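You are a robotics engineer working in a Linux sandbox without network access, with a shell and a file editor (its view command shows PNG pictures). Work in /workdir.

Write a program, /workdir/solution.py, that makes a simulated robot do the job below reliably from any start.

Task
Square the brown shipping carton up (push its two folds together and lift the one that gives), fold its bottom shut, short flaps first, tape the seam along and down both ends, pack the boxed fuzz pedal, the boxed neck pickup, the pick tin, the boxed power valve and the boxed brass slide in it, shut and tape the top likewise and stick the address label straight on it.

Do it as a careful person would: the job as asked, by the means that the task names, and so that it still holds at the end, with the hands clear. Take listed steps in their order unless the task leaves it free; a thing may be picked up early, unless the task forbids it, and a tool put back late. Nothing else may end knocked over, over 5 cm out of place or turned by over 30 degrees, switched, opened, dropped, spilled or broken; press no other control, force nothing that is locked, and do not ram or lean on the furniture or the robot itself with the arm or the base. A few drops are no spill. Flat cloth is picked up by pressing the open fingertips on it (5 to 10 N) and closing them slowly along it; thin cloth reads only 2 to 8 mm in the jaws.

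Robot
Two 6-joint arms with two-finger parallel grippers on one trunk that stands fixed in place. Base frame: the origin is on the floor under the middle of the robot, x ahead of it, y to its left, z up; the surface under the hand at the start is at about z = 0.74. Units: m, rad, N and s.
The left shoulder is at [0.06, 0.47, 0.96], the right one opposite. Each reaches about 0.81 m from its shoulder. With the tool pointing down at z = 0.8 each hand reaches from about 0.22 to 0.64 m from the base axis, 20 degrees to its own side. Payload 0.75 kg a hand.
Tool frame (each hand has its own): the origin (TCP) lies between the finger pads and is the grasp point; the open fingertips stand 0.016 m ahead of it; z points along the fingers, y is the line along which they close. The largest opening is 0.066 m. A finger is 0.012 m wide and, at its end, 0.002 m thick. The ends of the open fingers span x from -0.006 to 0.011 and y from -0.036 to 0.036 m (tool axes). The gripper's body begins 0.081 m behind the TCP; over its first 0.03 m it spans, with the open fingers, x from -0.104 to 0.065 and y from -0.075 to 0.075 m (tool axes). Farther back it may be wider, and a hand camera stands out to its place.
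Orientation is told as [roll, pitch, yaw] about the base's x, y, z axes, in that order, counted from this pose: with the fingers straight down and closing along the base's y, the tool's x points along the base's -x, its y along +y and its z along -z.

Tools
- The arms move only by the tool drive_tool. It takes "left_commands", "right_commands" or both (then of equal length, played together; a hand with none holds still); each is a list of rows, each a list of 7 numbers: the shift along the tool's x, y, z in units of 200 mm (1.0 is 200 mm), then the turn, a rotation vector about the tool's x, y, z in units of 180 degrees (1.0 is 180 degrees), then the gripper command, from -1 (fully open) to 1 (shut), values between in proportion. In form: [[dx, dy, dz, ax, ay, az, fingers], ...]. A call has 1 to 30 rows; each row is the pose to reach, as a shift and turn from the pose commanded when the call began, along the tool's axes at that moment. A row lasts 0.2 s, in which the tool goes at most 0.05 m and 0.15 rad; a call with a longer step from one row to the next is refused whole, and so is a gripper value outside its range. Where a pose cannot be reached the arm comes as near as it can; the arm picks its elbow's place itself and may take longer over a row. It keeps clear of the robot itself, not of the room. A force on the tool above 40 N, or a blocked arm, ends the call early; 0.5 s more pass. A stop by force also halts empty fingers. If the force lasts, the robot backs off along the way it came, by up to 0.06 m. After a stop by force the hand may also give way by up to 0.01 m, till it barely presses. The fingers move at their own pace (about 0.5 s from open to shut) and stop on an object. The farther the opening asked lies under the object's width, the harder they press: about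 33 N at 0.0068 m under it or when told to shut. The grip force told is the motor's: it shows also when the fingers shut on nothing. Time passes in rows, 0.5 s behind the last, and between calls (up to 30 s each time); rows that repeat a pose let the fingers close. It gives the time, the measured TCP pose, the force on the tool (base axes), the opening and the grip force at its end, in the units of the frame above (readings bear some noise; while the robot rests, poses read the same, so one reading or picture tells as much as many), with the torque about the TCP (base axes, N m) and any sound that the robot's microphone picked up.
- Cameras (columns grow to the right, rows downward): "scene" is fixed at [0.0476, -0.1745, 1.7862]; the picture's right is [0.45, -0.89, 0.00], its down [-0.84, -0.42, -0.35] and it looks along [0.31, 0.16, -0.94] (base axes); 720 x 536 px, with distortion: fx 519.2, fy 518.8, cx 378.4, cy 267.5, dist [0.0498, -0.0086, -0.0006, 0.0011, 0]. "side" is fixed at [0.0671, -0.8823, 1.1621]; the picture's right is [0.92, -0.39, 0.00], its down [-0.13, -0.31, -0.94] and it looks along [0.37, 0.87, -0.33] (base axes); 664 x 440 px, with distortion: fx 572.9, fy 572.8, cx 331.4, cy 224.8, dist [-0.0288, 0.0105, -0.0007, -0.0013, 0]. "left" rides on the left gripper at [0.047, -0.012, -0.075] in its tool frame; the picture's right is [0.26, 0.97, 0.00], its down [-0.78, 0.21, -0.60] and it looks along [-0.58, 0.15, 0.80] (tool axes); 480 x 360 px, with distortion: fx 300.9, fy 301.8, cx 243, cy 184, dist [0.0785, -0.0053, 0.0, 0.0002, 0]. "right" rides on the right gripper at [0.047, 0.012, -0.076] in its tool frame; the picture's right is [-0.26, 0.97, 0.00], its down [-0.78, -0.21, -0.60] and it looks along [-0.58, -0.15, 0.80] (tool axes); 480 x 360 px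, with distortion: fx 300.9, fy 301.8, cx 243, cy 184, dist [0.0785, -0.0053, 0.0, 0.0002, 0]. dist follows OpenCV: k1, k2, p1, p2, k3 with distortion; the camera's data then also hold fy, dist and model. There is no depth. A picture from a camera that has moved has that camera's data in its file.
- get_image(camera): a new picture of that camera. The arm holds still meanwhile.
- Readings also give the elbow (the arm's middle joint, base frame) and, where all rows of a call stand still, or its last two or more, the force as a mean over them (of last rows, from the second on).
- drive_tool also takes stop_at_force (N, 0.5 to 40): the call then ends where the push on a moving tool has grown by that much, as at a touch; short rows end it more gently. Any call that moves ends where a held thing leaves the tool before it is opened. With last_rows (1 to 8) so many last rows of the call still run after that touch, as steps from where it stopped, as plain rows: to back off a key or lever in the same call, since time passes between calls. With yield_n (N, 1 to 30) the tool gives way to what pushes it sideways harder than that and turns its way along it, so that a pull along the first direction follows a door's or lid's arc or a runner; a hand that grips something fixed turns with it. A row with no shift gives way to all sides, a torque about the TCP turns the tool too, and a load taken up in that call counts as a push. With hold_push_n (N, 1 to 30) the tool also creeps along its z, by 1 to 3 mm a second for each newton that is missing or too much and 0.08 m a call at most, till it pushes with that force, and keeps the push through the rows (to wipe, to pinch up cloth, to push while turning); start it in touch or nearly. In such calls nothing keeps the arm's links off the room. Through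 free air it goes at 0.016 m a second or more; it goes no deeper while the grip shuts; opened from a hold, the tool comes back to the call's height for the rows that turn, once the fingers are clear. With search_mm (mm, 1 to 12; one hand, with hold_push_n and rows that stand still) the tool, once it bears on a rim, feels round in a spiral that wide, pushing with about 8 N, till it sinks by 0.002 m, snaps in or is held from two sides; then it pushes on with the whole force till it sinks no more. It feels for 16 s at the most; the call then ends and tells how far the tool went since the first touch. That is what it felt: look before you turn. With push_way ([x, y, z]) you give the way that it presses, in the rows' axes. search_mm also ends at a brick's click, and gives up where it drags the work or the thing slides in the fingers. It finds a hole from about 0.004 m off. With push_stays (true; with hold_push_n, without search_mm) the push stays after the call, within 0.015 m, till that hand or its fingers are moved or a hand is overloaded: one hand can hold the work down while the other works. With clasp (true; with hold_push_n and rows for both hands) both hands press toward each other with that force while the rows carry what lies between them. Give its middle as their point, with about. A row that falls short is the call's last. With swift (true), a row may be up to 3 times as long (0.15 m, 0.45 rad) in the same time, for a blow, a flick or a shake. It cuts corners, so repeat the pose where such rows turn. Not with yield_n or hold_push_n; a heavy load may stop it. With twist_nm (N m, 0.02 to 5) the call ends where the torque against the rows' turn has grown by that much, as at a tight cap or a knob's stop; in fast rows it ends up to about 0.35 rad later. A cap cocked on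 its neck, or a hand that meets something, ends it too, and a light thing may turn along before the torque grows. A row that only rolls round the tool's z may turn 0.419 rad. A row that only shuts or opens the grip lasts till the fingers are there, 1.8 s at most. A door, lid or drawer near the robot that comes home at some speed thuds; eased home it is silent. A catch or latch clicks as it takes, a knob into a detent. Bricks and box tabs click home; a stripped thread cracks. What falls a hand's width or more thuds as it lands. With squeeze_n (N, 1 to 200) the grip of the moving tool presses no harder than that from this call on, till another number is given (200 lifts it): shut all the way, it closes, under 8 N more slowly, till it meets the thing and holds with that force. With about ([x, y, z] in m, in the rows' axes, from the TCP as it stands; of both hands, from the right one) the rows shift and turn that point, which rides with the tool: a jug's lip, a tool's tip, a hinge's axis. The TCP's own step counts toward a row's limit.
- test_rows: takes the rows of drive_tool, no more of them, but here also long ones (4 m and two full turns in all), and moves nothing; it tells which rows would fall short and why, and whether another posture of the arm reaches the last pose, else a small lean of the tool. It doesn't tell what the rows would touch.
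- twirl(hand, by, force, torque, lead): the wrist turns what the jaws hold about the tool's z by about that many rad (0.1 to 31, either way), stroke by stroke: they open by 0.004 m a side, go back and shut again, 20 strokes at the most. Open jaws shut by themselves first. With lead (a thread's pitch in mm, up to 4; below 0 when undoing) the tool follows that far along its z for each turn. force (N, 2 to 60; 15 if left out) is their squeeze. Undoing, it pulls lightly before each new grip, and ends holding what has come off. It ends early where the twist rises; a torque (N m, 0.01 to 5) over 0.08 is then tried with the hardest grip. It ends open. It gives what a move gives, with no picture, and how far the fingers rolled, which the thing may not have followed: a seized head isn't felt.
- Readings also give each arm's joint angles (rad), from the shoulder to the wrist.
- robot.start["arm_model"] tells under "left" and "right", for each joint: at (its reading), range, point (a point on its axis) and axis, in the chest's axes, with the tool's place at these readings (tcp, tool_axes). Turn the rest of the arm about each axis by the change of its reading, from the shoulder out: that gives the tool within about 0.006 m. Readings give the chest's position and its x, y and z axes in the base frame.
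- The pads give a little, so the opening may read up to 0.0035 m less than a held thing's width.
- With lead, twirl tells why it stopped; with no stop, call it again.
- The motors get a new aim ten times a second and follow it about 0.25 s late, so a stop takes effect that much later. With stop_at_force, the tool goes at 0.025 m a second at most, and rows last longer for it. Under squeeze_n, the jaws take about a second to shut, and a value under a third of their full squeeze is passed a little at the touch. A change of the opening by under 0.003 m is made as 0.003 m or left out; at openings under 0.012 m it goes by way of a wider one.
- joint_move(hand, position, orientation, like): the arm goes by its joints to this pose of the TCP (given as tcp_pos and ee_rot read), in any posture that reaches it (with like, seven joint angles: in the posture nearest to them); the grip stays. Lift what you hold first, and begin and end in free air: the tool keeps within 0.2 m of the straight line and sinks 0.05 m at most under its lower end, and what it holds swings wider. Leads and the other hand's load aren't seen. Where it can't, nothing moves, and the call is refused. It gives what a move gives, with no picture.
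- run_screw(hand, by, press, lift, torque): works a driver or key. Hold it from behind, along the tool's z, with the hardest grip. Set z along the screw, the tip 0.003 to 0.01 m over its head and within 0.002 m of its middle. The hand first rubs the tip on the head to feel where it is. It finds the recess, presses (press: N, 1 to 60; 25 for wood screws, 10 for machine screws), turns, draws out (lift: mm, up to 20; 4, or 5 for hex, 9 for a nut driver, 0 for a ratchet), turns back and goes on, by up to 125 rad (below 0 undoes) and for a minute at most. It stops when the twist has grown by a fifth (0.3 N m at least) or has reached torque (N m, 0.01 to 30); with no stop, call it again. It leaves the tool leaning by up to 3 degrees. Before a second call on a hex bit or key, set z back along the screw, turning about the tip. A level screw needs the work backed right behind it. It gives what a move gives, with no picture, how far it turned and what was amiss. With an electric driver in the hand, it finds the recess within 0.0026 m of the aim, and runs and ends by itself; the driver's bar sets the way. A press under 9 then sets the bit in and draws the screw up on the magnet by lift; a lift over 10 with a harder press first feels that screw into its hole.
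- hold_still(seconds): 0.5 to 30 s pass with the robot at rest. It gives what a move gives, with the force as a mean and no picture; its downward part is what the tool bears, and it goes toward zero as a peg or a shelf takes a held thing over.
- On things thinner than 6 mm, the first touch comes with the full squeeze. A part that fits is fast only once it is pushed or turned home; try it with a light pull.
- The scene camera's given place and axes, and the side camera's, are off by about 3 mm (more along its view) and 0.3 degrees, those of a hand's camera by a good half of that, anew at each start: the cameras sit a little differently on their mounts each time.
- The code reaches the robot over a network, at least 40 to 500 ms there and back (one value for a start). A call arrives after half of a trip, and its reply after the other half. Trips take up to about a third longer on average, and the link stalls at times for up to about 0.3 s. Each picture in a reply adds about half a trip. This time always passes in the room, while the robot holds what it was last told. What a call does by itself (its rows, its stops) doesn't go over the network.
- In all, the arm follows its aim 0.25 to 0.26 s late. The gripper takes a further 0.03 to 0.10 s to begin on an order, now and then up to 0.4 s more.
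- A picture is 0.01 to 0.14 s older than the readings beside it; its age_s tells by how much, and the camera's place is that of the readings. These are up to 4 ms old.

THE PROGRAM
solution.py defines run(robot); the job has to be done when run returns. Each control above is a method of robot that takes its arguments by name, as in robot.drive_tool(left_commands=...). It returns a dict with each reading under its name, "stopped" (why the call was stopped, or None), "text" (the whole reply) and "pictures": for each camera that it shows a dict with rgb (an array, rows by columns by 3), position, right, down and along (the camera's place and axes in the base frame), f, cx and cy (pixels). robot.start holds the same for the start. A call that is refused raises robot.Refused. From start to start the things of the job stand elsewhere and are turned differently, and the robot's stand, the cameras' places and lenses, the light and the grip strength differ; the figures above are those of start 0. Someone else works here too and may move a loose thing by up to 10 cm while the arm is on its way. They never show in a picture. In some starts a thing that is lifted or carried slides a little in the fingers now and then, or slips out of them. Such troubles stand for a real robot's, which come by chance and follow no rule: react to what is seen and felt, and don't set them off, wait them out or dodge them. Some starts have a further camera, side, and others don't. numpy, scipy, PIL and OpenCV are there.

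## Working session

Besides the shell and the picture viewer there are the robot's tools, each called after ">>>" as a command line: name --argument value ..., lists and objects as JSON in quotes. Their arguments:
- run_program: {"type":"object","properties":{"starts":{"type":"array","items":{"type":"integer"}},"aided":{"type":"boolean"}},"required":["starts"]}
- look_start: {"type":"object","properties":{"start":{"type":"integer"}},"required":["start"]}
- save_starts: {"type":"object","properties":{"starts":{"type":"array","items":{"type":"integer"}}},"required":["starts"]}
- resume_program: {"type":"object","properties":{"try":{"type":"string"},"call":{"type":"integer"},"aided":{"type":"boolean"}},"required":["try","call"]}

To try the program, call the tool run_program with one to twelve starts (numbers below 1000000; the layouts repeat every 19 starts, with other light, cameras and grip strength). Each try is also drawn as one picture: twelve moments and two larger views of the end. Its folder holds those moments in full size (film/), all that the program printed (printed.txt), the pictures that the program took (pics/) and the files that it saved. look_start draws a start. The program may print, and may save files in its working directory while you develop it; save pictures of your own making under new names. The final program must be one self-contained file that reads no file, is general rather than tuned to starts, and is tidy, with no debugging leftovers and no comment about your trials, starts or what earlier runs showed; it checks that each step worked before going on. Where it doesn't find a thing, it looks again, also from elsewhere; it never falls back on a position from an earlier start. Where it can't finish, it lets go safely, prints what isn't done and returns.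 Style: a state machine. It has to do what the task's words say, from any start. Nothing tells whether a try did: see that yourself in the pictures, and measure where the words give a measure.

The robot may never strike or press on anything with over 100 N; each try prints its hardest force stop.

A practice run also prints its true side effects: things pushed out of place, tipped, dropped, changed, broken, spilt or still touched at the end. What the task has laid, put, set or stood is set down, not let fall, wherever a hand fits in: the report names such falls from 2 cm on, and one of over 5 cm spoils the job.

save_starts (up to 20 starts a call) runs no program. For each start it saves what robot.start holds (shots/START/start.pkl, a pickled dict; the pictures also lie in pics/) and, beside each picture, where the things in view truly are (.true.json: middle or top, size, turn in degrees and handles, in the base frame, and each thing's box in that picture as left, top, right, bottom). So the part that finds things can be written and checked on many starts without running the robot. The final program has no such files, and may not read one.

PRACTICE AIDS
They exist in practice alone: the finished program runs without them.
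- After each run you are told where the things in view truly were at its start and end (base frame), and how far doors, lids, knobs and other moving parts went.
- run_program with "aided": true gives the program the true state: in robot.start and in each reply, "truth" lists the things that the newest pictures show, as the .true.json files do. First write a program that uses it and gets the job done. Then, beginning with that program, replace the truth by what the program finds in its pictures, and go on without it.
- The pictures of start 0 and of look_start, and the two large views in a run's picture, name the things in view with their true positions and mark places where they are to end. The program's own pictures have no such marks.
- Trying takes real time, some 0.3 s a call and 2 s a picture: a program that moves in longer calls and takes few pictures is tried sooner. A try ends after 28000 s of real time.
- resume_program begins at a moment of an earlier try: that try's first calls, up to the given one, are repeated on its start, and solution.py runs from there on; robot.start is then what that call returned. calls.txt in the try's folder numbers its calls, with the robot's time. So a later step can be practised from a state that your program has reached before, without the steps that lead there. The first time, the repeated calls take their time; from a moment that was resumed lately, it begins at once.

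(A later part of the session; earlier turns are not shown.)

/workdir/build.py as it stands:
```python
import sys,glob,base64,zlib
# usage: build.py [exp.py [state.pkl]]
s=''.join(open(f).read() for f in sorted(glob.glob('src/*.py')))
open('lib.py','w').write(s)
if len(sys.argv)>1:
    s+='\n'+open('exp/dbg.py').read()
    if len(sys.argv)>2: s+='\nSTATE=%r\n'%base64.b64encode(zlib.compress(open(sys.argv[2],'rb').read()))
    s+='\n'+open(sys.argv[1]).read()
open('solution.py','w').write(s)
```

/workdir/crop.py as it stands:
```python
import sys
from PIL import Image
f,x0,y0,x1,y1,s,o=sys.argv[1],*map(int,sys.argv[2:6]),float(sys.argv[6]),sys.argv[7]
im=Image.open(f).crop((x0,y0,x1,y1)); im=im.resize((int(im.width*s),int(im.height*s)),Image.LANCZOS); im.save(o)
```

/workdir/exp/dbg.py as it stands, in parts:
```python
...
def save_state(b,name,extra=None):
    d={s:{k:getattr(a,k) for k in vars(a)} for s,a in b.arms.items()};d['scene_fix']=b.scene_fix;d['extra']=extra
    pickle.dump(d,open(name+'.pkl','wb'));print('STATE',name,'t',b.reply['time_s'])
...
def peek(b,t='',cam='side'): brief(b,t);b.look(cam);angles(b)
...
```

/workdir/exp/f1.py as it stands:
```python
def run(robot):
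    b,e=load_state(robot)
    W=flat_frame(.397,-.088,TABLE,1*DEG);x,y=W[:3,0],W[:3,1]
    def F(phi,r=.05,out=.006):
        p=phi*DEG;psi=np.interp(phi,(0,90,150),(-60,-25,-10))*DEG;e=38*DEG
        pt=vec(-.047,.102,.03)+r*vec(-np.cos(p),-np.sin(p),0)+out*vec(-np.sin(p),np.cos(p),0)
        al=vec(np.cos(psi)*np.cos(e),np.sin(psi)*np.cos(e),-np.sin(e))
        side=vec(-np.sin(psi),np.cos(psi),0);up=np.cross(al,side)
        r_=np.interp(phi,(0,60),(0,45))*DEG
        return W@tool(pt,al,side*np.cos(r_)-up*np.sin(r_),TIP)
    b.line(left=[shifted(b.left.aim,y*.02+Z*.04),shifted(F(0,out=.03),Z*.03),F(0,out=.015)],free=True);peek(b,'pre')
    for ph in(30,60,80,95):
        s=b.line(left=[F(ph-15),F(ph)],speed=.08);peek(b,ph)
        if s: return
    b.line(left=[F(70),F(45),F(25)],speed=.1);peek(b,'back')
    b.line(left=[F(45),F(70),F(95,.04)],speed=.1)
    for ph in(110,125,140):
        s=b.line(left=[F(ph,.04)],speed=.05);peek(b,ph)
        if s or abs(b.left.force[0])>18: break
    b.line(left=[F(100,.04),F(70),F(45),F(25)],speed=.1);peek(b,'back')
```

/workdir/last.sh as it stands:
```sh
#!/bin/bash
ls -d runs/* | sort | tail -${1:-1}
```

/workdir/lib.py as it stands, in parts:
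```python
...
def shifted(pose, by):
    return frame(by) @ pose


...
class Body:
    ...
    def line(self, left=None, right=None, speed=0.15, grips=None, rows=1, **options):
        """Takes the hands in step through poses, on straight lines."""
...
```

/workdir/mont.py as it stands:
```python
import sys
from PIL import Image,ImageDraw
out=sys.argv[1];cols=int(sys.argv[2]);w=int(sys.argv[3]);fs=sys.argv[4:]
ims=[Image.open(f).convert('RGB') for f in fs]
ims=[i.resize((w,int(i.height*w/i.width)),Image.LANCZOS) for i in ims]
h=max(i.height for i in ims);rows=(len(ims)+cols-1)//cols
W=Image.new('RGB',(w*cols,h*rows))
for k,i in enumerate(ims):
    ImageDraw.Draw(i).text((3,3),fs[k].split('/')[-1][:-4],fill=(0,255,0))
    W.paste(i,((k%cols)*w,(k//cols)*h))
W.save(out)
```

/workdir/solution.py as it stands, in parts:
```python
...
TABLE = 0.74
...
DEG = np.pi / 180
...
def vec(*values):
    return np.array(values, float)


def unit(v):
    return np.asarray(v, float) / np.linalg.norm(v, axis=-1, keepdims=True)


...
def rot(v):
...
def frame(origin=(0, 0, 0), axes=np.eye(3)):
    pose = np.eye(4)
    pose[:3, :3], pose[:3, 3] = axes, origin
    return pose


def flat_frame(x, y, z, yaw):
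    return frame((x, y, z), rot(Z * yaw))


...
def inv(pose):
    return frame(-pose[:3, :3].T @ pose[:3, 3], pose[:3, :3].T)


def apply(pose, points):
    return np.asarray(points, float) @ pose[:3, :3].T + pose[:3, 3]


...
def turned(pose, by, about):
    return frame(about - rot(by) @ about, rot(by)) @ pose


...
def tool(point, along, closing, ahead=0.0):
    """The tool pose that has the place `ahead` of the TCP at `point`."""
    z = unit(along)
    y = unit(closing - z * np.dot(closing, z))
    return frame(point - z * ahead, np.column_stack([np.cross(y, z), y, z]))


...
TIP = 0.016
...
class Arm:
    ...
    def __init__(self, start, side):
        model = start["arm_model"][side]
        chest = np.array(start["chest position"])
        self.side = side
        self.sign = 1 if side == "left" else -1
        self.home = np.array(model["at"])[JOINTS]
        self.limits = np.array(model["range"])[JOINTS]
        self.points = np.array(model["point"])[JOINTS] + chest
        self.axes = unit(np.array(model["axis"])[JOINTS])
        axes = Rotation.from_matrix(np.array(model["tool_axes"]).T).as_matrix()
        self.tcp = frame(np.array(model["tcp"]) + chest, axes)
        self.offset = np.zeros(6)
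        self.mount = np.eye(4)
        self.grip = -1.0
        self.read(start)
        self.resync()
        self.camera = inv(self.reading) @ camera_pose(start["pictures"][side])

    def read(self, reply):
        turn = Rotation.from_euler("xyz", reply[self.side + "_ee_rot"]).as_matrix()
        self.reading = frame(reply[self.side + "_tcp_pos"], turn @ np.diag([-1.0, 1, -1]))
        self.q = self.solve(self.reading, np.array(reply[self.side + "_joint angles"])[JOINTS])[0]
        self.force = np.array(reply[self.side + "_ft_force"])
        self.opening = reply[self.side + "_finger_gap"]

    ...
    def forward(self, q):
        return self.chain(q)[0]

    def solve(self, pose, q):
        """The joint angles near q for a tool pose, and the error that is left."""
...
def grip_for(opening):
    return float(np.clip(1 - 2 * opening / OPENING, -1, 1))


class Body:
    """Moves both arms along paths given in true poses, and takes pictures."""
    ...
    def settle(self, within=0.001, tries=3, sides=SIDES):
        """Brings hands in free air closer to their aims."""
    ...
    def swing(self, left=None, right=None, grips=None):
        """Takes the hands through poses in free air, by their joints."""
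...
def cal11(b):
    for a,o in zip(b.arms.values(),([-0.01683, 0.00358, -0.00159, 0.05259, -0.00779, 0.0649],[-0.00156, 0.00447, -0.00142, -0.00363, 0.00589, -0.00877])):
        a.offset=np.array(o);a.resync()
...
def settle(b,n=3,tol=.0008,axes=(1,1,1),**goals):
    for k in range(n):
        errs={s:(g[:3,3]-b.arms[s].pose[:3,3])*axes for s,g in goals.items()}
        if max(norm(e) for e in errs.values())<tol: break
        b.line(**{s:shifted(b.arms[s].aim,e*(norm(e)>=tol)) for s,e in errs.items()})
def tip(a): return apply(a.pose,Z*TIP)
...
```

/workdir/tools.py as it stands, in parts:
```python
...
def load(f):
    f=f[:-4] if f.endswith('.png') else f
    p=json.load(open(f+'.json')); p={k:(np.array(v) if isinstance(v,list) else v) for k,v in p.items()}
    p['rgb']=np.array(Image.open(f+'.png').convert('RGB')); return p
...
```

```bash
cd /workdir; cat > dry.py <<'EOF'
# dry.py [start] : run solution.py against an ideal kinematic robot (no contacts)
import pickle,sys,io,contextlib,traceback,os
import numpy as np
from scipy.spatial.transform import Rotation
ns={};exec(compile(open('solution.py').read(),'solution.py','exec'),ns)
st=pickle.load(open('shots/%s/start.pkl'%(sys.argv[1] if len(sys.argv)>1 else 11),'rb'))
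class Fake:
    Refused=Exception
    def __init__(s):
        s.arms={k:ns['Arm'](st,k) for k in ns['SIDES']};s.t=0;s.g={k:.066 for k in s.arms};s.minq4=9;s.calls=0
        if ns.get('STATE'):
            import zlib,base64;d=pickle.loads(zlib.decompress(base64.b64decode(ns['STATE'])))
            for k,a in s.arms.items(): a.q=d[k]['q'];s.g[k]=d[k]['opening']
        s.start={**st,**s.reply()}
    def reply(s):
        r={'stopped':None,'time_s':round(s.t,1),'text':''}
        for k,a in s.arms.items():
            P=a.forward(a.q);r[k+'_tcp_pos']=P[:3,3];r[k+'_ee_rot']=Rotation.from_matrix(P[:3,:3]@np.diag([-1.,1,-1])).as_euler('xyz')
            r[k+'_joint angles']=np.insert(a.q,2,0);r[k+'_ft_force']=np.zeros(3);r[k+'_finger_gap']=s.g[k];r[k+'_grasp_force']=0
        return r
    def drive_tool(s,left_commands=None,right_commands=None,**o):
        s.calls+=1
        for k,rows in(('left',left_commands),('right',right_commands)):
            if not rows: continue
            a=s.arms[k];P=a.forward(a.q);m=9;j=0
            for r in rows:
                q,e=a.solve(P@ns['frame'](np.array(r[:3])*.2,ns['rot'](np.array(r[3:6])*np.pi)),a.q);j=max(j,abs(q-a.q).max());a.q=q;s.g[k]=(1-r[6])*.033;m=min(m,abs(q[4]))
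            if m<.25 or j>.5: print('call',s.calls,k,'near singular: q4 %.0f jump %.0f'%(m*57.3,j*57.3),(a.q*57.3).round(),file=sys.stderr)
            n=len(rows)
        s.t+=n*.2+.7;return s.reply()
    def get_image(s,camera): return {'pictures':{camera:st['pictures'].get(camera,st['pictures']['scene'])}}
    def test_rows(s,**k): return {'text':''}
    def hold_still(s,seconds): return s.reply()
f=Fake();os.chdir('v')
try:
    with contextlib.redirect_stdout(io.StringIO()): ns['run'](f)
    print('dry ok: %.0f s, %d calls'%(f.t,f.calls))
except Exception:
    print(''.join(traceback.format_exc().splitlines(True)[-9:]));print({k:(a.q*57.3).round() for k,a in f.arms.items()})
EOF
sed -i 's/(-60,-25,-10)/(-22,-15,-5)/; s/e=38\*DEG/e=42*DEG/' exp/f1.py; python3 build.py exp/f1.py s1.pkl; python3 dry.py
```

```text
dry ok: 18 s, 11 callscall 1 left near singular: q4 5 jump 77 [ 78.  38. 108. -91.  39. 128.]
```

```bash
cd /workdir; sed -i 's/shifted(b.left.aim,y\*.02+Z\*.04),/shifted(b.left.aim,y*.05+Z*.05),tool(vec(.33,.1,.86),-Z,Y),/' exp/f1.py; python3 build.py exp/f1.py s1.pkl; python3 dry.py
```

```text
dry ok: 20 s, 11 calls
```

>>> resume_program --try "019_start11" --call 29 --aided true

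```text
start 11: the program ran to its end; ended at 48 s after 21 calls; force stops 0; side effects: mo carton back is still touched; picture: runs/026_start11/film.png
truly, at the start (base frame, m): brown shipping carton middle [0.384, 0.023, 0.742], turned -85.0 degrees; boxed fuzz pedal middle [0.515, 0.307, 0.768], turned -88.0 degrees; brown shipping carton inside top [0.339, 0.019, 0.813], turned -85.0 degrees; boxed neck pickup middle [0.432, 0.312, 0.759], turned -93.0 degrees; pick tin middle [0.35, 0.322, 0.754], turned -85.0 degrees; boxed power valve middle [0.495, 0.209, 0.762], turned 1.0 degrees; boxed brass slide middle [0.365, 0.22, 0.759], turned -4.0 degrees; address label middle [0.362, -0.45, 0.815], turned -90.0 degrees; brown shipping carton back bottom flap middle [0.309, -0.124, 0.751], turned to 0.0 degrees (shut 90.0, open 0.0); order tray middle [0.43, 0.272, 0.746], turned -90.0 degrees; brown shipping carton right bottom flap middle [0.316, -0.153, 0.744], turned to -0.0 degrees (shut 90.0, open 0.0); brown shipping carton front bottom flap middle [0.298, 0.016, 0.742], turned to 0.0 degrees (shut 90.0, open 0.0); brown shipping carton back wall middle [0.395, -0.117, 0.751], turned to 178.0 degrees (shut 90.0, open 0.0); brown shipping carton left bottom flap middle [0.299, 0.046, 0.748], turned to 0.0 degrees (shut 90.0, open 0.0); brown shipping carton left wall middle [0.381, 0.053, 0.748], turned to 2.0 degrees (shut 90.0, open 0.0); brown shipping carton left top flap middle [0.463, 0.06, 0.748], turned to 0.0 degrees (shut 90.0, open 0.0)
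truly, at the end (base frame, m): brown shipping carton middle [0.427, -0.092, 0.742], turned -105.0 degrees; boxed fuzz pedal middle [0.515, 0.307, 0.768], turned -88.0 degrees; boxed neck pickup middle [0.432, 0.312, 0.759], turned -93.0 degrees; pick tin middle [0.35, 0.322, 0.754], turned -85.0 degrees; boxed power valve middle [0.495, 0.209, 0.762], turned 1.0 degrees; boxed brass slide middle [0.365, 0.22, 0.759], turned -4.0 degrees; address label middle [0.362, -0.45, 0.815], turned -90.0 degrees; brown shipping carton back wall middle [0.425, -0.1, 0.885], turned to 93.5 degrees (shut 90.0, open 0.0); brown shipping carton right wall middle [0.4, -0.195, 0.813], turned to 86.5 degrees (shut 90.0, open 0.0); brown shipping carton left bottom flap middle [0.379, -0.007, 0.812], turned to 52.5 degrees (shut 90.0, open 0.0); brown shipping carton front bottom flap middle [0.344, -0.07, 0.742], turned to -0.0 degrees (shut 90.0, open 0.0); brown shipping carton back top flap middle [0.508, -0.123, 0.885], turned to 0.0 degrees (shut 90.0, open 0.0); brown shipping carton right top flap middle [0.479, -0.216, 0.813], turned to -0.0 degrees (shut 90.0, open 0.0); brown shipping carton back bottom flap middle [0.342, -0.078, 0.886], turned to -1.3 degrees (shut 90.0, open 0.0); brown shipping carton right bottom flap middle [0.32, -0.173, 0.813], turned to -0.0 degrees (shut 90.0, open 0.0); brown shipping carton left wall middle [0.453, 0.002, 0.814], turned to 86.5 degrees (shut 90.0, open 0.0)
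truly, parts that move: brown shipping carton back bottom flap turns from 90 (shut) to 0 (open) degrees: 0 at the start, -2 to 0 on the way, -1.3 at the end; brown shipping carton right bottom flap turns from 90 (shut) to 0 (open) degrees: -0 at the start, -0 to -0 on the way, -0 at the end; brown shipping carton front bottom flap turns from 90 (shut) to 0 (open) degrees: 0 at the start, -2 to 0 on the way, -0 at the end; brown shipping carton back wall turns from 90 (shut) to 0 (open) degrees: 178 at the start, 92.1 to 178 on the way, 93.5 at the end; brown shipping carton left bottom flap turns from 90 (shut) to 0 (open) degrees: 0 at the start, 0 to 60.3 on the way, 52.5 at the end; brown shipping carton left wall turns from 90 (shut) to 0 (open) degrees: 2 at the start, 2 to 87.9 on the way, 86.5 at the end; brown shipping carton left top flap turns from 90 (shut) to 0 (open) degrees: 0 at the start, 0 to 0 on the way, 0 at the end; brown shipping carton right wall turns from 90 (shut) to 0 (open) degrees: 87.7 at the start, 85.1 to 87.9 on the way, 86.5 at the end
pre t 32.9   | l tip [0.301 0.029 0.771] F [-1.9  3.4  2.2] | r tip [ 0.4   -0.181  0.887] F [-4.3 -4.1 10.7]
     backW=92 leftW=88 rightW=88 | ([0.397, -0.088, 0.742], -89.0, 0)
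30 t 34.8   | l tip [ 0.301 -0.003  0.767] F [-3.7  8.   3.4] | r tip [ 0.401 -0.181  0.887] F [-4.1 -4.2 11. ]
     backW=92 leftB=16 leftW=88 rightW=88 | ([0.398, -0.088, 0.742], -89.0, 0)
60 t 36.7   | l tip [ 0.313 -0.026  0.766] F [-5.   7.2  2.8] | r tip [ 0.401 -0.181  0.887] F [-3.2 -3.7 10.4]
     backW=92 leftB=46 leftW=88 rightW=88 | ([0.398, -0.088, 0.742], -89.0, 0)
80 t 37.8   | l tip [ 0.327 -0.035  0.764] F [-6.1  8.1  1.9] | r tip [ 0.403 -0.183  0.887] F [-1.1 -4.1  8.1]
     backB=-1 backW=93 leftB=58 leftW=87 rightW=87 | ([0.404, -0.089, 0.742], -91.0, 0)
95 t 38.7   | l tip [ 0.335 -0.039  0.764] F [-8.1 10.   2.7] | r tip [ 0.406 -0.185  0.887] F [ 1.9 -3.9  8.7]
     backB=-1 backW=93 leftB=60 leftW=87 rightW=87 | ([0.411, -0.09, 0.742], -94.0, 0)
back t 40.8   | l tip [ 0.301 -0.003  0.769] F [ 0.7 -4.3 -4.5] | r tip [ 0.406 -0.184  0.887] F [-0.4 -4.3  9.9]
     backB=-1 backW=93 leftB=29 leftW=87 rightW=87 | ([0.411, -0.09, 0.742], -95.0, 0)
110 t 43.8   | l tip [ 0.344 -0.028  0.765] F [-7.8 10.6  3.5] | r tip [ 0.408 -0.186  0.887] F [ 2.1 -4.5 12.3]
     backB=-2 backW=94 leftB=53 leftW=86 rightW=86 | ([0.418, -0.092, 0.742], -98.0, 0)
125 t 44.9   | l tip [ 0.349 -0.027  0.764] F [-7.8  9.8  1.8] | r tip [ 0.41  -0.187  0.887] F [ 3.  -3.1 10.4]
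     backB=-2 backW=94 frontB=-1 leftB=53 leftW=86 rightW=86 | ([0.423, -0.093, 0.742], -101.0, 1)
140 t 46.0   | l tip [ 0.359 -0.022  0.765] F [-7.8  8.9  2.5] | r tip [ 0.412 -0.188  0.887] F [ 3.5 -3.2 10.4]
     backB=-2 backW=95 frontB=-2 leftB=53 leftW=85 rightW=85 | ([0.432, -0.092, 0.744], -105.0, 1)
back t 48.3   | l tip [ 0.302 -0.003  0.769] F [ 0.2 -3.7 -3.2] | r tip [ 0.407 -0.183  0.886] F [ 1.6 -1.9  9. ]
     backB=-1 backW=94 leftB=52 leftW=86 rightW=86 | ([0.427, -0.092, 0.742], -105.0, 0)
```

```bash
cd /workdir; d=$(./last.sh); ls $d/pics | grep png | tr '\n' ' '; f=($d/pics/*_side.png); for i in 3 4 9; do python3 crop.py ${f[$i]} 170 100 520 360 1.4 v/c$i.png; done; python3 mont.py v/m.png 3 490 v/c3.png v/c4.png v/c9.png
```

```text
036_scene.png 038_side.png 041_side.png 043_side.png 045_side.png 047_side.png 050_side.png 053_side.png 055_side.png 058_side.png 060_side.png 
```

View /workdir/v/m.png

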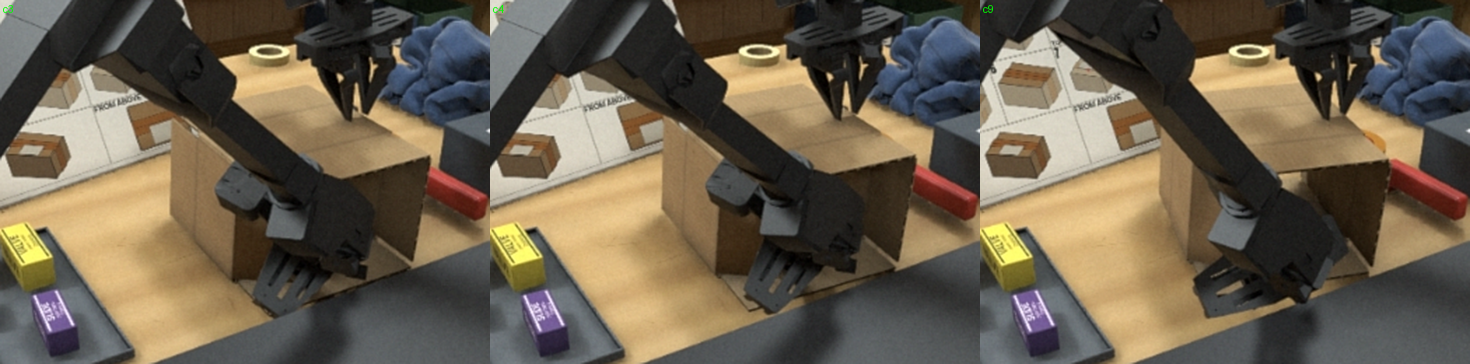

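```bash
cd /workdir; python3 - <<'EOF'
s=open('exp/f1.py').read()
a=s.index("    for ph in(30,60,80,95):")
s=s[:a]+'''    pr=dict(right=-Z*9+y*1)
    b.line(right=shifted(b.right.aim,y*.009),rows=3,pushes=pr);peek(b,'sq')
    for ph in(50,80,95,110,125,140):
        s=b.line(left=[F(ph-15,.042),F(ph,.042)],speed=.06);peek(b,ph)
        if s: return
    b.line(left=[F(100,.04),F(70),F(45),F(25)],speed=.1);peek(b,'back')
    b.line(right=shifted(b.right.pose,Z*.03),speed=.05);peek(b,'free')
    robot.hold_still(seconds=10);peek(b,'later')
    save_state(b,'f1')
'''
open('exp/f1.py','w').write(s)
EOF
python3 build.py exp/f1.py s1.pkl; python3 dry.py
```

```text
dry ok: 17 s, 10 calls
```

>>> resume_program --try "019_start11" --call 29

```text
start 11: the program ran to its end; ended at 57 s after 22 calls; force stops 0; side effects: none; picture: runs/027_start11/film.png
truly, at the start (base frame, m): brown shipping carton middle [0.384, 0.023, 0.742], turned -85.0 degrees; boxed fuzz pedal middle [0.515, 0.307, 0.768], turned -88.0 degrees; brown shipping carton inside top [0.339, 0.019, 0.813], turned -85.0 degrees; boxed neck pickup middle [0.432, 0.312, 0.759], turned -93.0 degrees; pick tin middle [0.35, 0.322, 0.754], turned -85.0 degrees; boxed power valve middle [0.495, 0.209, 0.762], turned 1.0 degrees; boxed brass slide middle [0.365, 0.22, 0.759], turned -4.0 degrees; address label middle [0.362, -0.45, 0.815], turned -90.0 degrees; brown shipping carton back bottom flap middle [0.309, -0.124, 0.751], turned to 0.0 degrees (shut 90.0, open 0.0); order tray middle [0.43, 0.272, 0.746], turned -90.0 degrees; brown shipping carton right bottom flap middle [0.316, -0.153, 0.744], turned to -0.0 degrees (shut 90.0, open 0.0); brown shipping carton front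 bottom flap middle [0.298, 0.016, 0.742], turned to 0.0 degrees (shut 90.0, open 0.0); brown shipping carton back wall middle [0.395, -0.117, 0.751], turned to 178.0 degrees (shut 90.0, open 0.0); brown shipping carton left bottom flap middle [0.299, 0.046, 0.748], turned to 0.0 degrees (shut 90.0, open 0.0); brown shipping carton left wall middle [0.381, 0.053, 0.748], turned to 2.0 degrees (shut 90.0, open 0.0); brown shipping carton left top flap middle [0.463, 0.06, 0.748], turned to 0.0 degrees (shut 90.0, open 0.0)
truly, at the end (base frame, m): brown shipping carton middle [0.43, -0.084, 0.744], turned -105.0 degrees; boxed fuzz pedal middle [0.515, 0.307, 0.768], turned -88.0 degrees; boxed neck pickup middle [0.432, 0.312, 0.759], turned -93.0 degrees; pick tin middle [0.35, 0.322, 0.754], turned -85.0 degrees; boxed power valve middle [0.495, 0.209, 0.762], turned 1.0 degrees; boxed brass slide middle [0.365, 0.22, 0.759], turned -4.0 degrees; address label middle [0.362, -0.45, 0.815], turned -90.0 degrees; brown shipping carton back wall middle [0.425, -0.118, 0.884], turned to 104.2 degrees (shut 90.0, open 0.0); brown shipping carton left bottom flap middle [0.374, 0.002, 0.813], turned to 28.5 degrees (shut 90.0, open 0.0); brown shipping carton front bottom flap middle [0.346, -0.061, 0.744], turned to -4.9 degrees (shut 90.0, open 0.0); brown shipping carton back top flap middle [0.508, -0.14, 0.881], turned to 0.0 degrees (shut 90.0, open 0.0); brown shipping carton back bottom flap middle [0.341, -0.095, 0.887], turned to -1.2 degrees (shut 90.0, open 0.0); brown shipping carton right wall middle [0.401, -0.199, 0.814], turned to 75.8 degrees (shut 90.0, open 0.0); brown shipping carton right top flap middle [0.48, -0.22, 0.811], turned to -0.0 degrees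 (shut 90.0, open 0.0); brown shipping carton right bottom flap middle [0.321, -0.178, 0.816], turned to -0.0 degrees (shut 90.0, open 0.0); brown shipping carton left wall middle [0.454, -0.002, 0.815], turned to 75.8 degrees (shut 90.0, open 0.0)
truly, parts that move: brown shipping carton back bottom flap turns from 90 (shut) to 0 (open) degrees: 0 at the start, -2.3 to 0 on the way, -1.2 at the end; brown shipping carton right bottom flap turns from 90 (shut) to 0 (open) degrees: -0 at the start, -0 to -0 on the way, -0 at the end; brown shipping carton front bottom flap turns from 90 (shut) to 0 (open) degrees: 0 at the start, -4.9 to 0.1 on the way, -4.9 at the end; brown shipping carton back wall turns from 90 (shut) to 0 (open) degrees: 178 at the start, 88.3 to 178 on the way, 104.2 at the end; brown shipping carton left bottom flap turns from 90 (shut) to 0 (open) degrees: 0 at the start, 0 to 56.8 on the way, 28.5 at the end; brown shipping carton left wall turns from 90 (shut) to 0 (open) degrees: 2 at the start, 2 to 91.7 on the way, 75.8 at the end; brown shipping carton left top flap turns from 90 (shut) to 0 (open) degrees: 0 at the start, 0 to 0 on the way, 0 at the end; brown shipping carton right wall turns from 90 (shut) to 0 (open) degrees: 87.7 at the start, 75.8 to 91.7 on the way, 75.8 at the end
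pre t 32.9   | l tip [0.301 0.029 0.771] F [-1.8  3.4  2.2] | r tip [ 0.4   -0.181  0.887] F [-4.3 -4.2 10.8]
      |
sq t 34.2   | l tip [0.302 0.029 0.77 ] F [-0.4  2.9  1. ] | r tip [ 0.4   -0.172  0.887] F [-4.5 -3.6 13.6]
      |
50 t 37.3   | l tip [ 0.312 -0.013  0.767] F [-4.3  8.4  4. ] | r tip [ 0.401 -0.172  0.887] F [-2.8 -4.4 13.7]
      |
80 t 38.8   | l tip [ 0.323 -0.028  0.765] F [-7.2  9.4  0.7] | r tip [ 0.402 -0.173  0.886] F [-2.3 -3.9 12.3]
      |
95 t 39.8   | l tip [ 0.333 -0.031  0.764] F [-8.7  9.7  2.4] | r tip [ 0.406 -0.177  0.887] F [-0.1 -4.8 13.5]
      |
110 t 40.7   | l tip [ 0.343 -0.03   0.763] F [-8.  10.5  1. ] | r tip [ 0.41  -0.181  0.887] F [ 1.1 -5.3 13.6]
      |
125 t 41.5   | l tip [ 0.351 -0.028  0.763] F [-8.7 10.5  1.7] | r tip [ 0.412 -0.182  0.887] F [ 2.5 -5.1 11.7]
      |
140 t 42.4   | l tip [ 0.357 -0.025  0.764] F [-9.4 10.2  1.1] | r tip [ 0.414 -0.183  0.887] F [ 5.5 -3.9 13.2]
      |
back t 44.7   | l tip [ 0.301 -0.004  0.769] F [ 1.4 -4.6 -3.1] | r tip [ 0.411 -0.179  0.887] F [ 3.4 -3.4 11.6]
      |
free t 46.2   | l tip [ 0.301 -0.004  0.769] F [ 0.2 -4.2 -3.3] | r tip [ 0.41  -0.18   0.914] F [-0.8 -0.4 -2. ]
      |
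later t 46.2   | l tip [ 0.301 -0.004  0.769] F [ 0.2 -4.2 -3.3] | r tip [ 0.41  -0.18   0.914] F [-0.8 -0.4 -2. ]
      |
STATE f1 t 46.2
```

```bash
cd /workdir
cat > exp/s3.py <<'EOF'
def clasp_pose(s,alpha=42*DEG):
    P=tool(vec(0,0,0),vec(0,-s*np.cos(alpha),-np.sin(alpha)),s*X)
    return P@frame((.006,0,-TIP))
def run(robot):
    b=Body(robot);cal11(b)
    C=flat_frame(.384,.023,TABLE,-85*DEG);u,v=C[:3,0],C[:3,1]
    def H(uu,zz,lean,g=0):
        P=tool(apply(C,(uu,0,zz)),-Z*np.cos(lean*DEG)+u*np.sin(lean*DEG),-u,TIP)
        return shifted(P,P[:3,1]*g/2)
    b.swing(H(-.112,.12,25),H(.25,.12,-15),grips=dict(left=1,right=1))
    b.line(H(-.112,.06,25),H(.25,.06,-15),speed=.1,free=True)
    b.line(H(-.112,.01,25),H(.25,.01,-15),speed=.1,free=True)
    b.line(H(-.112,-.003,25),H(.25,-.003,-15),speed=.03)
    zl,zr=(tip(a)[2]-TABLE for a in b.arms.values())
    zl+=.0012;zr+=.0078;g=.026
    b.line(H(-.112,zl+.004,25),H(.25,zr+.012,-15),speed=.05,free=True)
    b.line(H(-.108,zl+.003,25),H(.247,zr+.008,-15,g),speed=.05,free=True,grips=dict(right=grip_for(g)))
    b.line(H(-.107,zl,25),H(.246,zr,-15,g),speed=.02,free=True)
    b.settle(.0007);g=b.right.opening
    b.line(H(-.100,zl,25),H(.236,zr,-15,g),speed=.02)
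    ul=apply(inv(C),tip(b.left))[0];ur=apply(inv(C),apply(b.right.pose,(0,-g/2,TIP)))[0]
    def at(th,sh=None):
        t=th*DEG;lean=np.interp(th,(55,88),(25,42)) if sh is None else 42
        sh=.085*(1-np.cos(t)) if sh is None else sh
        return H(ul+sh,zl+np.interp(th,(16,45),(0,.004)),lean),H(ur+sh-.14*(1-np.cos(t)),zr+.14*np.sin(t)-.005,-15,g)
    for th,F in((2,8),(4,15),(7,17),(11,17),(16,14),(23,11),(32,8),(45,6),(60,4),(75,3),(88,3)):
        d=unit(vec(.2+.14*np.cos(th*DEG),.14*np.sin(th*DEG)))*F
        if b.line(*at(th),speed=.08,rows=3,pushes=dict(left=u*d[0],right=-u*d[0]-Z*d[1])): return peek(b,'stop')
    peek(b,'90');sh=.085*(1-np.cos(88*DEG))
    b.line(right=[at(t,sh)[1] for t in(75,60,48)]+[shifted(at(48,sh)[1],u*.03+Z*.02)],speed=.1);peek(b,'let go')
    A=C@frame((apply(inv(C),tip(b.left))[0]+.003,0,.002),rot(Z*np.pi/2))   # origin at the bottom left corner, x ahead, y left
    def CL(s,th,out=0,up=0):
        t=th*DEG;r=.035 if s>0 else .12
        p=vec(0,-.204*(s<0)-r*np.cos(t),r*np.sin(t))+s*.002*vec(0,np.sin(t),np.cos(t))
        return A@frame(p+(0,s*out,up))@clasp_pose(s)
    b.line([shifted(b.left.aim,-u*.015+Z*.06),CL(1,45,.02,.05)],[shifted(b.right.aim,u*.02+Z*.03),CL(-1,42,.03,.03)],grips=dict(left=-1,right=-1),free=True)
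    b.line(CL(1,55,.012),CL(-1,42,.015),speed=.08,free=True);peek(b,'pre')
    y=A[:3,1];d=unit(CL(-1,100)[:3,3]-CL(1,100)[:3,3])
    b.line([CL(1,t) for t in(55,60,70,80,90)],[CL(-1,t) for t in(48,60,70,80,90)],speed=.06,pushes=dict(left=d*2,right=-d*2));peek(b,'90')
    b.line(CL(1,100),CL(-1,100),speed=.04,rows=4,pushes=dict(left=d*6,right=-d*6));peek(b,'100')
    c0=apply(A,(0,-.09,.07));c1=vec(.38,-.04,0)
    def T(gam,up=.015):
        gam*=DEG;p=c0+(c1-c0)*gam/(90*DEG);p[2]=TABLE+.121*np.sin(gam)+.072*np.cos(gam)+up
        return [shifted(turned(CL(s,100),y*gam,c0),p-c0) for s in(1,-1)],dict(left=rot(y*gam)@d*6,right=rot(y*gam)@d*-6)
    for gam in(0,30,60,90):
        P,f=T(gam);b.line(*P,speed=.12,pushes=f);peek(b,gam)
    P,f=T(90,-.002);b.line(*P,speed=.04,pushes=f);peek(b,'down')
    b.line(shifted(P[0],y*.045),shifted(P[1],-y*.045),speed=.05,free=True);peek(b,'released');save_state(b,'s3');peek(b,'','scene')
EOF
python3 build.py exp/s3.py; python3 dry.py
```

```text
dry ok: 49 s, 33 calls
```

>>> run_program --starts '[11]' --aided true

```text
start 11: the program ran to its end; ended at 47 s after 45 calls; force stops 1, the hardest at 40 N; side effects: mo carton back is still touched; mo carton does not stay where it was left; picture: runs/028_start11/film.png
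truly, at the start (base frame, m): brown shipping carton middle [0.384, 0.023, 0.742], turned -85.0 degrees; boxed fuzz pedal middle [0.515, 0.307, 0.768], turned -88.0 degrees; brown shipping carton inside top [0.339, 0.019, 0.813], turned -85.0 degrees; boxed neck pickup middle [0.432, 0.312, 0.759], turned -93.0 degrees; pick tin middle [0.35, 0.322, 0.754], turned -85.0 degrees; boxed power valve middle [0.495, 0.209, 0.762], turned 1.0 degrees; boxed brass slide middle [0.365, 0.22, 0.759], turned -4.0 degrees; address label middle [0.362, -0.45, 0.815], turned -90.0 degrees; brown shipping carton back bottom flap middle [0.309, -0.124, 0.751], turned to 0.0 degrees (shut 90.0, open 0.0); order tray middle [0.43, 0.272, 0.746], turned -90.0 degrees; brown shipping carton right bottom flap middle [0.316, -0.153, 0.744], turned to -0.0 degrees (shut 90.0, open 0.0); brown shipping carton front bottom flap middle [0.298, 0.016, 0.742], turned to 0.0 degrees (shut 90.0, open 0.0); brown shipping carton back wall middle [0.395, -0.117, 0.751], turned to 178.0 degrees (shut 90.0, open 0.0); brown shipping carton left bottom flap middle [0.299, 0.046, 0.748], turned to 0.0 degrees (shut 90.0, open 0.0); brown shipping carton left wall middle [0.381, 0.053, 0.748], turned to 2.0 degrees (shut 90.0, open 0.0); brown shipping carton left top flap middle [0.463, 0.06, 0.748], turned to 0.0 degrees (shut 90.0, open 0.0)
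truly, at the end (base frame, m): brown shipping carton middle [0.443, -0.026, 0.776], turned -86.0 degrees; boxed fuzz pedal middle [0.515, 0.307, 0.768], turned -88.0 degrees; brown shipping carton inside top [0.398, -0.025, 0.848], turned -86.0 degrees; boxed neck pickup middle [0.432, 0.312, 0.759], turned -93.0 degrees; pick tin middle [0.35, 0.322, 0.754], turned -85.0 degrees; boxed power valve middle [0.495, 0.209, 0.762], turned 1.0 degrees; boxed brass slide middle [0.365, 0.22, 0.759], turned -4.0 degrees; address label middle [0.362, -0.45, 0.815], turned -90.0 degrees; brown shipping carton back wall middle [0.452, -0.165, 0.793], turned to 178.0 degrees (shut 90.0, open 0.0); brown shipping carton back bottom flap middle [0.366, -0.171, 0.793], turned to 0.2 degrees (shut 90.0, open 0.0); brown shipping carton right bottom flap middle [0.372, -0.201, 0.789], turned to -0.0 degrees (shut 90.0, open 0.0); brown shipping carton back top flap middle [0.539, -0.159, 0.793], turned to 0.2 degrees (shut 90.0, open 0.0); brown shipping carton left bottom flap middle [0.359, -0.002, 0.78], turned to 0.0 degrees (shut 90.0, open 0.0); red tape gun middle [0.457, -0.291, 0.771], turned 3.0 degrees; brown shipping carton front bottom flap middle [0.357, -0.032, 0.776], turned to 0.4 degrees (shut 90.0, open 0.0); brown shipping carton left wall middle [0.441, 0.004, 0.78], turned to 2.0 degrees (shut 90.0, open 0.0)
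truly, parts that move: brown shipping carton back bottom flap turns from 90 (shut) to 0 (open) degrees: 0 at the start, 0 to 0.2 on the way, 0.2 at the end; brown shipping carton right bottom flap turns from 90 (shut) to 0 (open) degrees: -0 at the start, -0 to -0 on the way, -0 at the end; brown shipping carton front bottom flap turns from 90 (shut) to 0 (open) degrees: 0 at the start, 0 to 1.1 on the way, 0.4 at the end; brown shipping carton back wall turns from 90 (shut) to 0 (open) degrees: 178 at the start, 91.8 to 178 on the way, 178 at the end; brown shipping carton left bottom flap turns from 90 (shut) to 0 (open) degrees: 0 at the start, 0 to 0 on the way, 0 at the end; brown shipping carton left wall turns from 90 (shut) to 0 (open) degrees: 2 at the start, 2 to 88.2 on the way, 2 at the end; brown shipping carton left top flap turns from 90 (shut) to 0 (open) degrees: 0 at the start, -0.3 to 0 on the way, -0.3 at the end; brown shipping carton back top flap turns from 90 (shut) to 0 (open) degrees: 0 at the start, 0 to 0.2 on the way, 0.2 at the end
90 t 26.4   | l tip [0.384 0.043 0.742] F [-1.7  4.   2.2] | r tip [ 0.4   -0.152  0.885] F [-3.3 -6.   1.3]
     backW=92 leftW=88 rightW=88 | ([0.389, -0.057, 0.744], -86.0, 1)
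let go t 28.4   | l tip [0.385 0.041 0.744] F [-1.9  2.5  1.6] | r tip [ 0.41  -0.269  0.87 ] F [ 3.8  1.8 -2.6]
     backW=144 leftW=36 rightW=36 | ([0.39, -0.058, 0.743], -86.0, 1)
pre t 33.3   | l tip [0.385 0.036 0.767] F [-2.1  2.1  2.9] | r tip [ 0.41  -0.275  0.817] F [0.1 0.1 2. ]
     backW=149 leftW=31 rightW=31 | ([0.394, -0.052, 0.742], -80.0, 0)
90 t 36.0   | l tip [0.402 0.058 0.778] F [2.7 9.9 3.5] | r tip [ 0.42  -0.198  0.863] F [ -6.8 -25.   19.4]
     backW=126 frontB=1 leftW=54 rightW=54 | ([0.414, -0.017, 0.742], -82.0, 0)
  ! 37.4 stopped in row 4 (right hand) : the force on the tool passed its limit at 40 N (the readings are from after the stop); the commanded pose is now the measured one
100 t 37.4 stopped in row 4 (right hand): the force on the tool passed its limit   | l tip [0.404 0.063 0.779] F [-0.7  1.8  0.7] | r tip [ 0.422 -0.189  0.869] F [1.9 1.  0.3]
     backW=143 frontB=1 leftW=37 rightW=37 | ([0.417, -0.012, 0.742], -82.0, 0)
0 t 38.5   | l tip [0.374 0.038 0.791] F [ 2.7 -3.1 -3.5] | r tip [ 0.388 -0.142  0.866] F [-4.1 -1.7  1.1]
     backW=146 frontB=1 leftW=34 rightW=34 | ([0.417, -0.012, 0.742], -82.0, 0)
30 t 40.2   | l tip [0.355 0.043 0.847] F [-4.4  2.8  1. ] | r tip [ 0.405 -0.136  0.91 ] F [-4.5 -2.5  0.3]
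     backW=146 frontB=1 leftW=34 rightW=34 | ([0.417, -0.012, 0.742], -82.0, 0)
60 t 41.9   | l tip [0.339 0.047 0.878] F [-3.2  2.1  1.3] | r tip [ 0.416 -0.128  0.912] F [-6.1 -2.3  0.6]
     backW=146 frontB=1 leftW=34 rightW=34 | ([0.417, -0.012, 0.742], -82.0, 0)
90 t 43.5   | l tip [0.331 0.051 0.876] F [-4.9  2.2  1.6] | r tip [ 0.421 -0.123  0.876] F [-5.9 -2.   5.2]
     backW=157 frontB=1 leftW=23 rightW=23 | ([0.416, -0.009, 0.742], -82.0, 0)
down t 44.8   | l tip [0.332 0.052 0.86 ] F [-3.7  2.8  3. ] | r tip [ 0.419 -0.119  0.867] F [-9.8 -2.2 14.7]
     backW=172 frontB=1 leftW=8 | ([0.413, 0.004, 0.751], -82.0, 5)
released t 46.5   | l tip [0.325 0.1   0.856] F [ 4.1 -2.6 -3.6] | r tip [ 0.429 -0.164  0.873] F [5.2 8.9 8.2]
     backW=178 leftW=2 | ([0.443, -0.026, 0.776], -86.0, 4)
STATE s3 t 46.5
 t 46.5   | l tip [0.325 0.1   0.856] F [ 4.1 -2.6 -3.6] | r tip [ 0.429 -0.164  0.873] F [5.2 8.9 8.2]
     backW=178 leftW=2 | ([0.443, -0.026, 0.776], -86.0, 4)
```

```bash
cd /workdir; d=$(./last.sh); f=($d/pics/*_side.png); for i in 1 2 3 4 5 6; do python3 crop.py ${f[$i]} 170 60 600 360 1.2 v/c$i.png; done; python3 mont.py v/m.png 3 490 v/c[1-6].png; grep -n image $d/calls.txt | head -8
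```

```text
23:23 26.4 s get_image
25:25 28.5 s get_image
28:28 33.4 s get_image
30:30 36.1 s get_image
32:32 37.4 s get_image
34:34 38.5 s get_image
36:36 40.2 s get_image
38:38 41.9 s get_image
```

View /workdir/v/m.png

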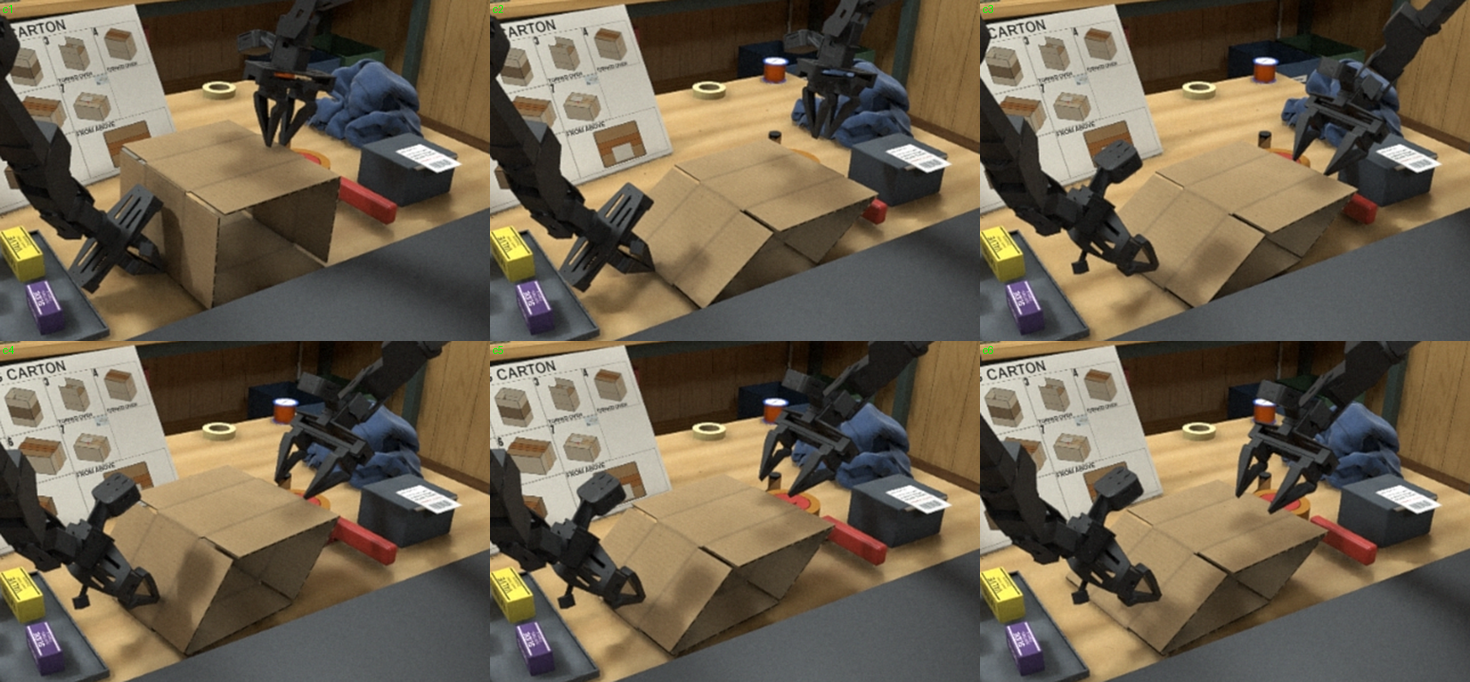

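```bash
cd /workdir; python3 - <<'EOF'
s=open('exp/s3.py').read()
a=s.index("    peek(b,'90');sh=");e=s.index("    c0=apply(A")
s=s[:a]+'''    peek(b,'90');sh=.11*(1-np.cos(88*DEG))
    A=C@frame((apply(inv(C),tip(b.left))[0]+.003,0,.002),rot(Z*np.pi/2))   # origin at the bottom left corner, x ahead, y left
    y=A[:3,1]
    def CL(s,th,out=0,up=0):
        t=th*DEG;r=np.interp(th,(60,100),(.0135,.021)) if s>0 else .112
        p=vec(-.01,-.204*(s<0)-r*np.cos(t),r*np.sin(t))+s*.002*vec(0,np.sin(t),np.cos(t))
        return A@frame(p+(0,s*out,up))@clasp_pose(s,g=.054)
    top=H(ur+sh-.14+.003,zr+.139,4,g);press=dict(right=-Z*7)
    b.line(right=top,rows=5,pushes=press)
    b.line(left=[shifted(b.left.aim,y*.03+Z*.04),CL(1,90,.05,.04)],grips=dict(left=grip_for(.054)),free=True);peek(b,'left off')
    b.line(right=shifted(top,y*.03-Z*.002),speed=.05,pushes=dict(right=-Z*7+y*2));peek(b,'over')
    b.line(right=top,speed=.05,pushes=press);peek(b,'back')
    b.line(left=[CL(1,90,.02,-.002),CL(1,90,.001,-.004)],speed=.06,free=True);peek(b,'left in')
    b.line(right=[shifted(at(t,sh)[1],Z*z) for t,z in((75,.005),(60,.008),(50,.03))],speed=.08);peek(b,'let go')
    save_state(b,'s3a')
    b.line(right=[shifted(b.right.aim,u*.03+Z*.01),CL(-1,48,.025,.04)],grips=dict(right=grip_for(.054)),free=True)
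    b.line(right=CL(-1,48,.02),speed=.08,free=True);peek(b,'pre')
    d=unit(CL(-1,100)[:3,3]-CL(1,100)[:3,3])
    for ts in((48,60),(70,80),(90,)):
        if b.line([CL(1,max(t,80),0,-.003) for t in ts],[CL(-1,t) for t in ts],speed=.06,pushes=dict(left=d*2,right=-d*2)): return
        peek(b,ts)
    if b.line(CL(1,100),CL(-1,100),speed=.04,rows=4,pushes=dict(left=d*6,right=-d*6)): return
    peek(b,'100')
'''+s[e:]
s=s.replace("sh=.085*","sh=.11*").replace("alpha=42*DEG)","alpha=42*DEG,g=0)").replace("c1=vec(.38,-.04,0)","c1=vec(.38,-.03,0)")
open('exp/s3.py','w').write(s)
EOF
python3 build.py exp/s3.py; python3 dry.py
```

```text
dry ok: 60 s, 40 calls
```

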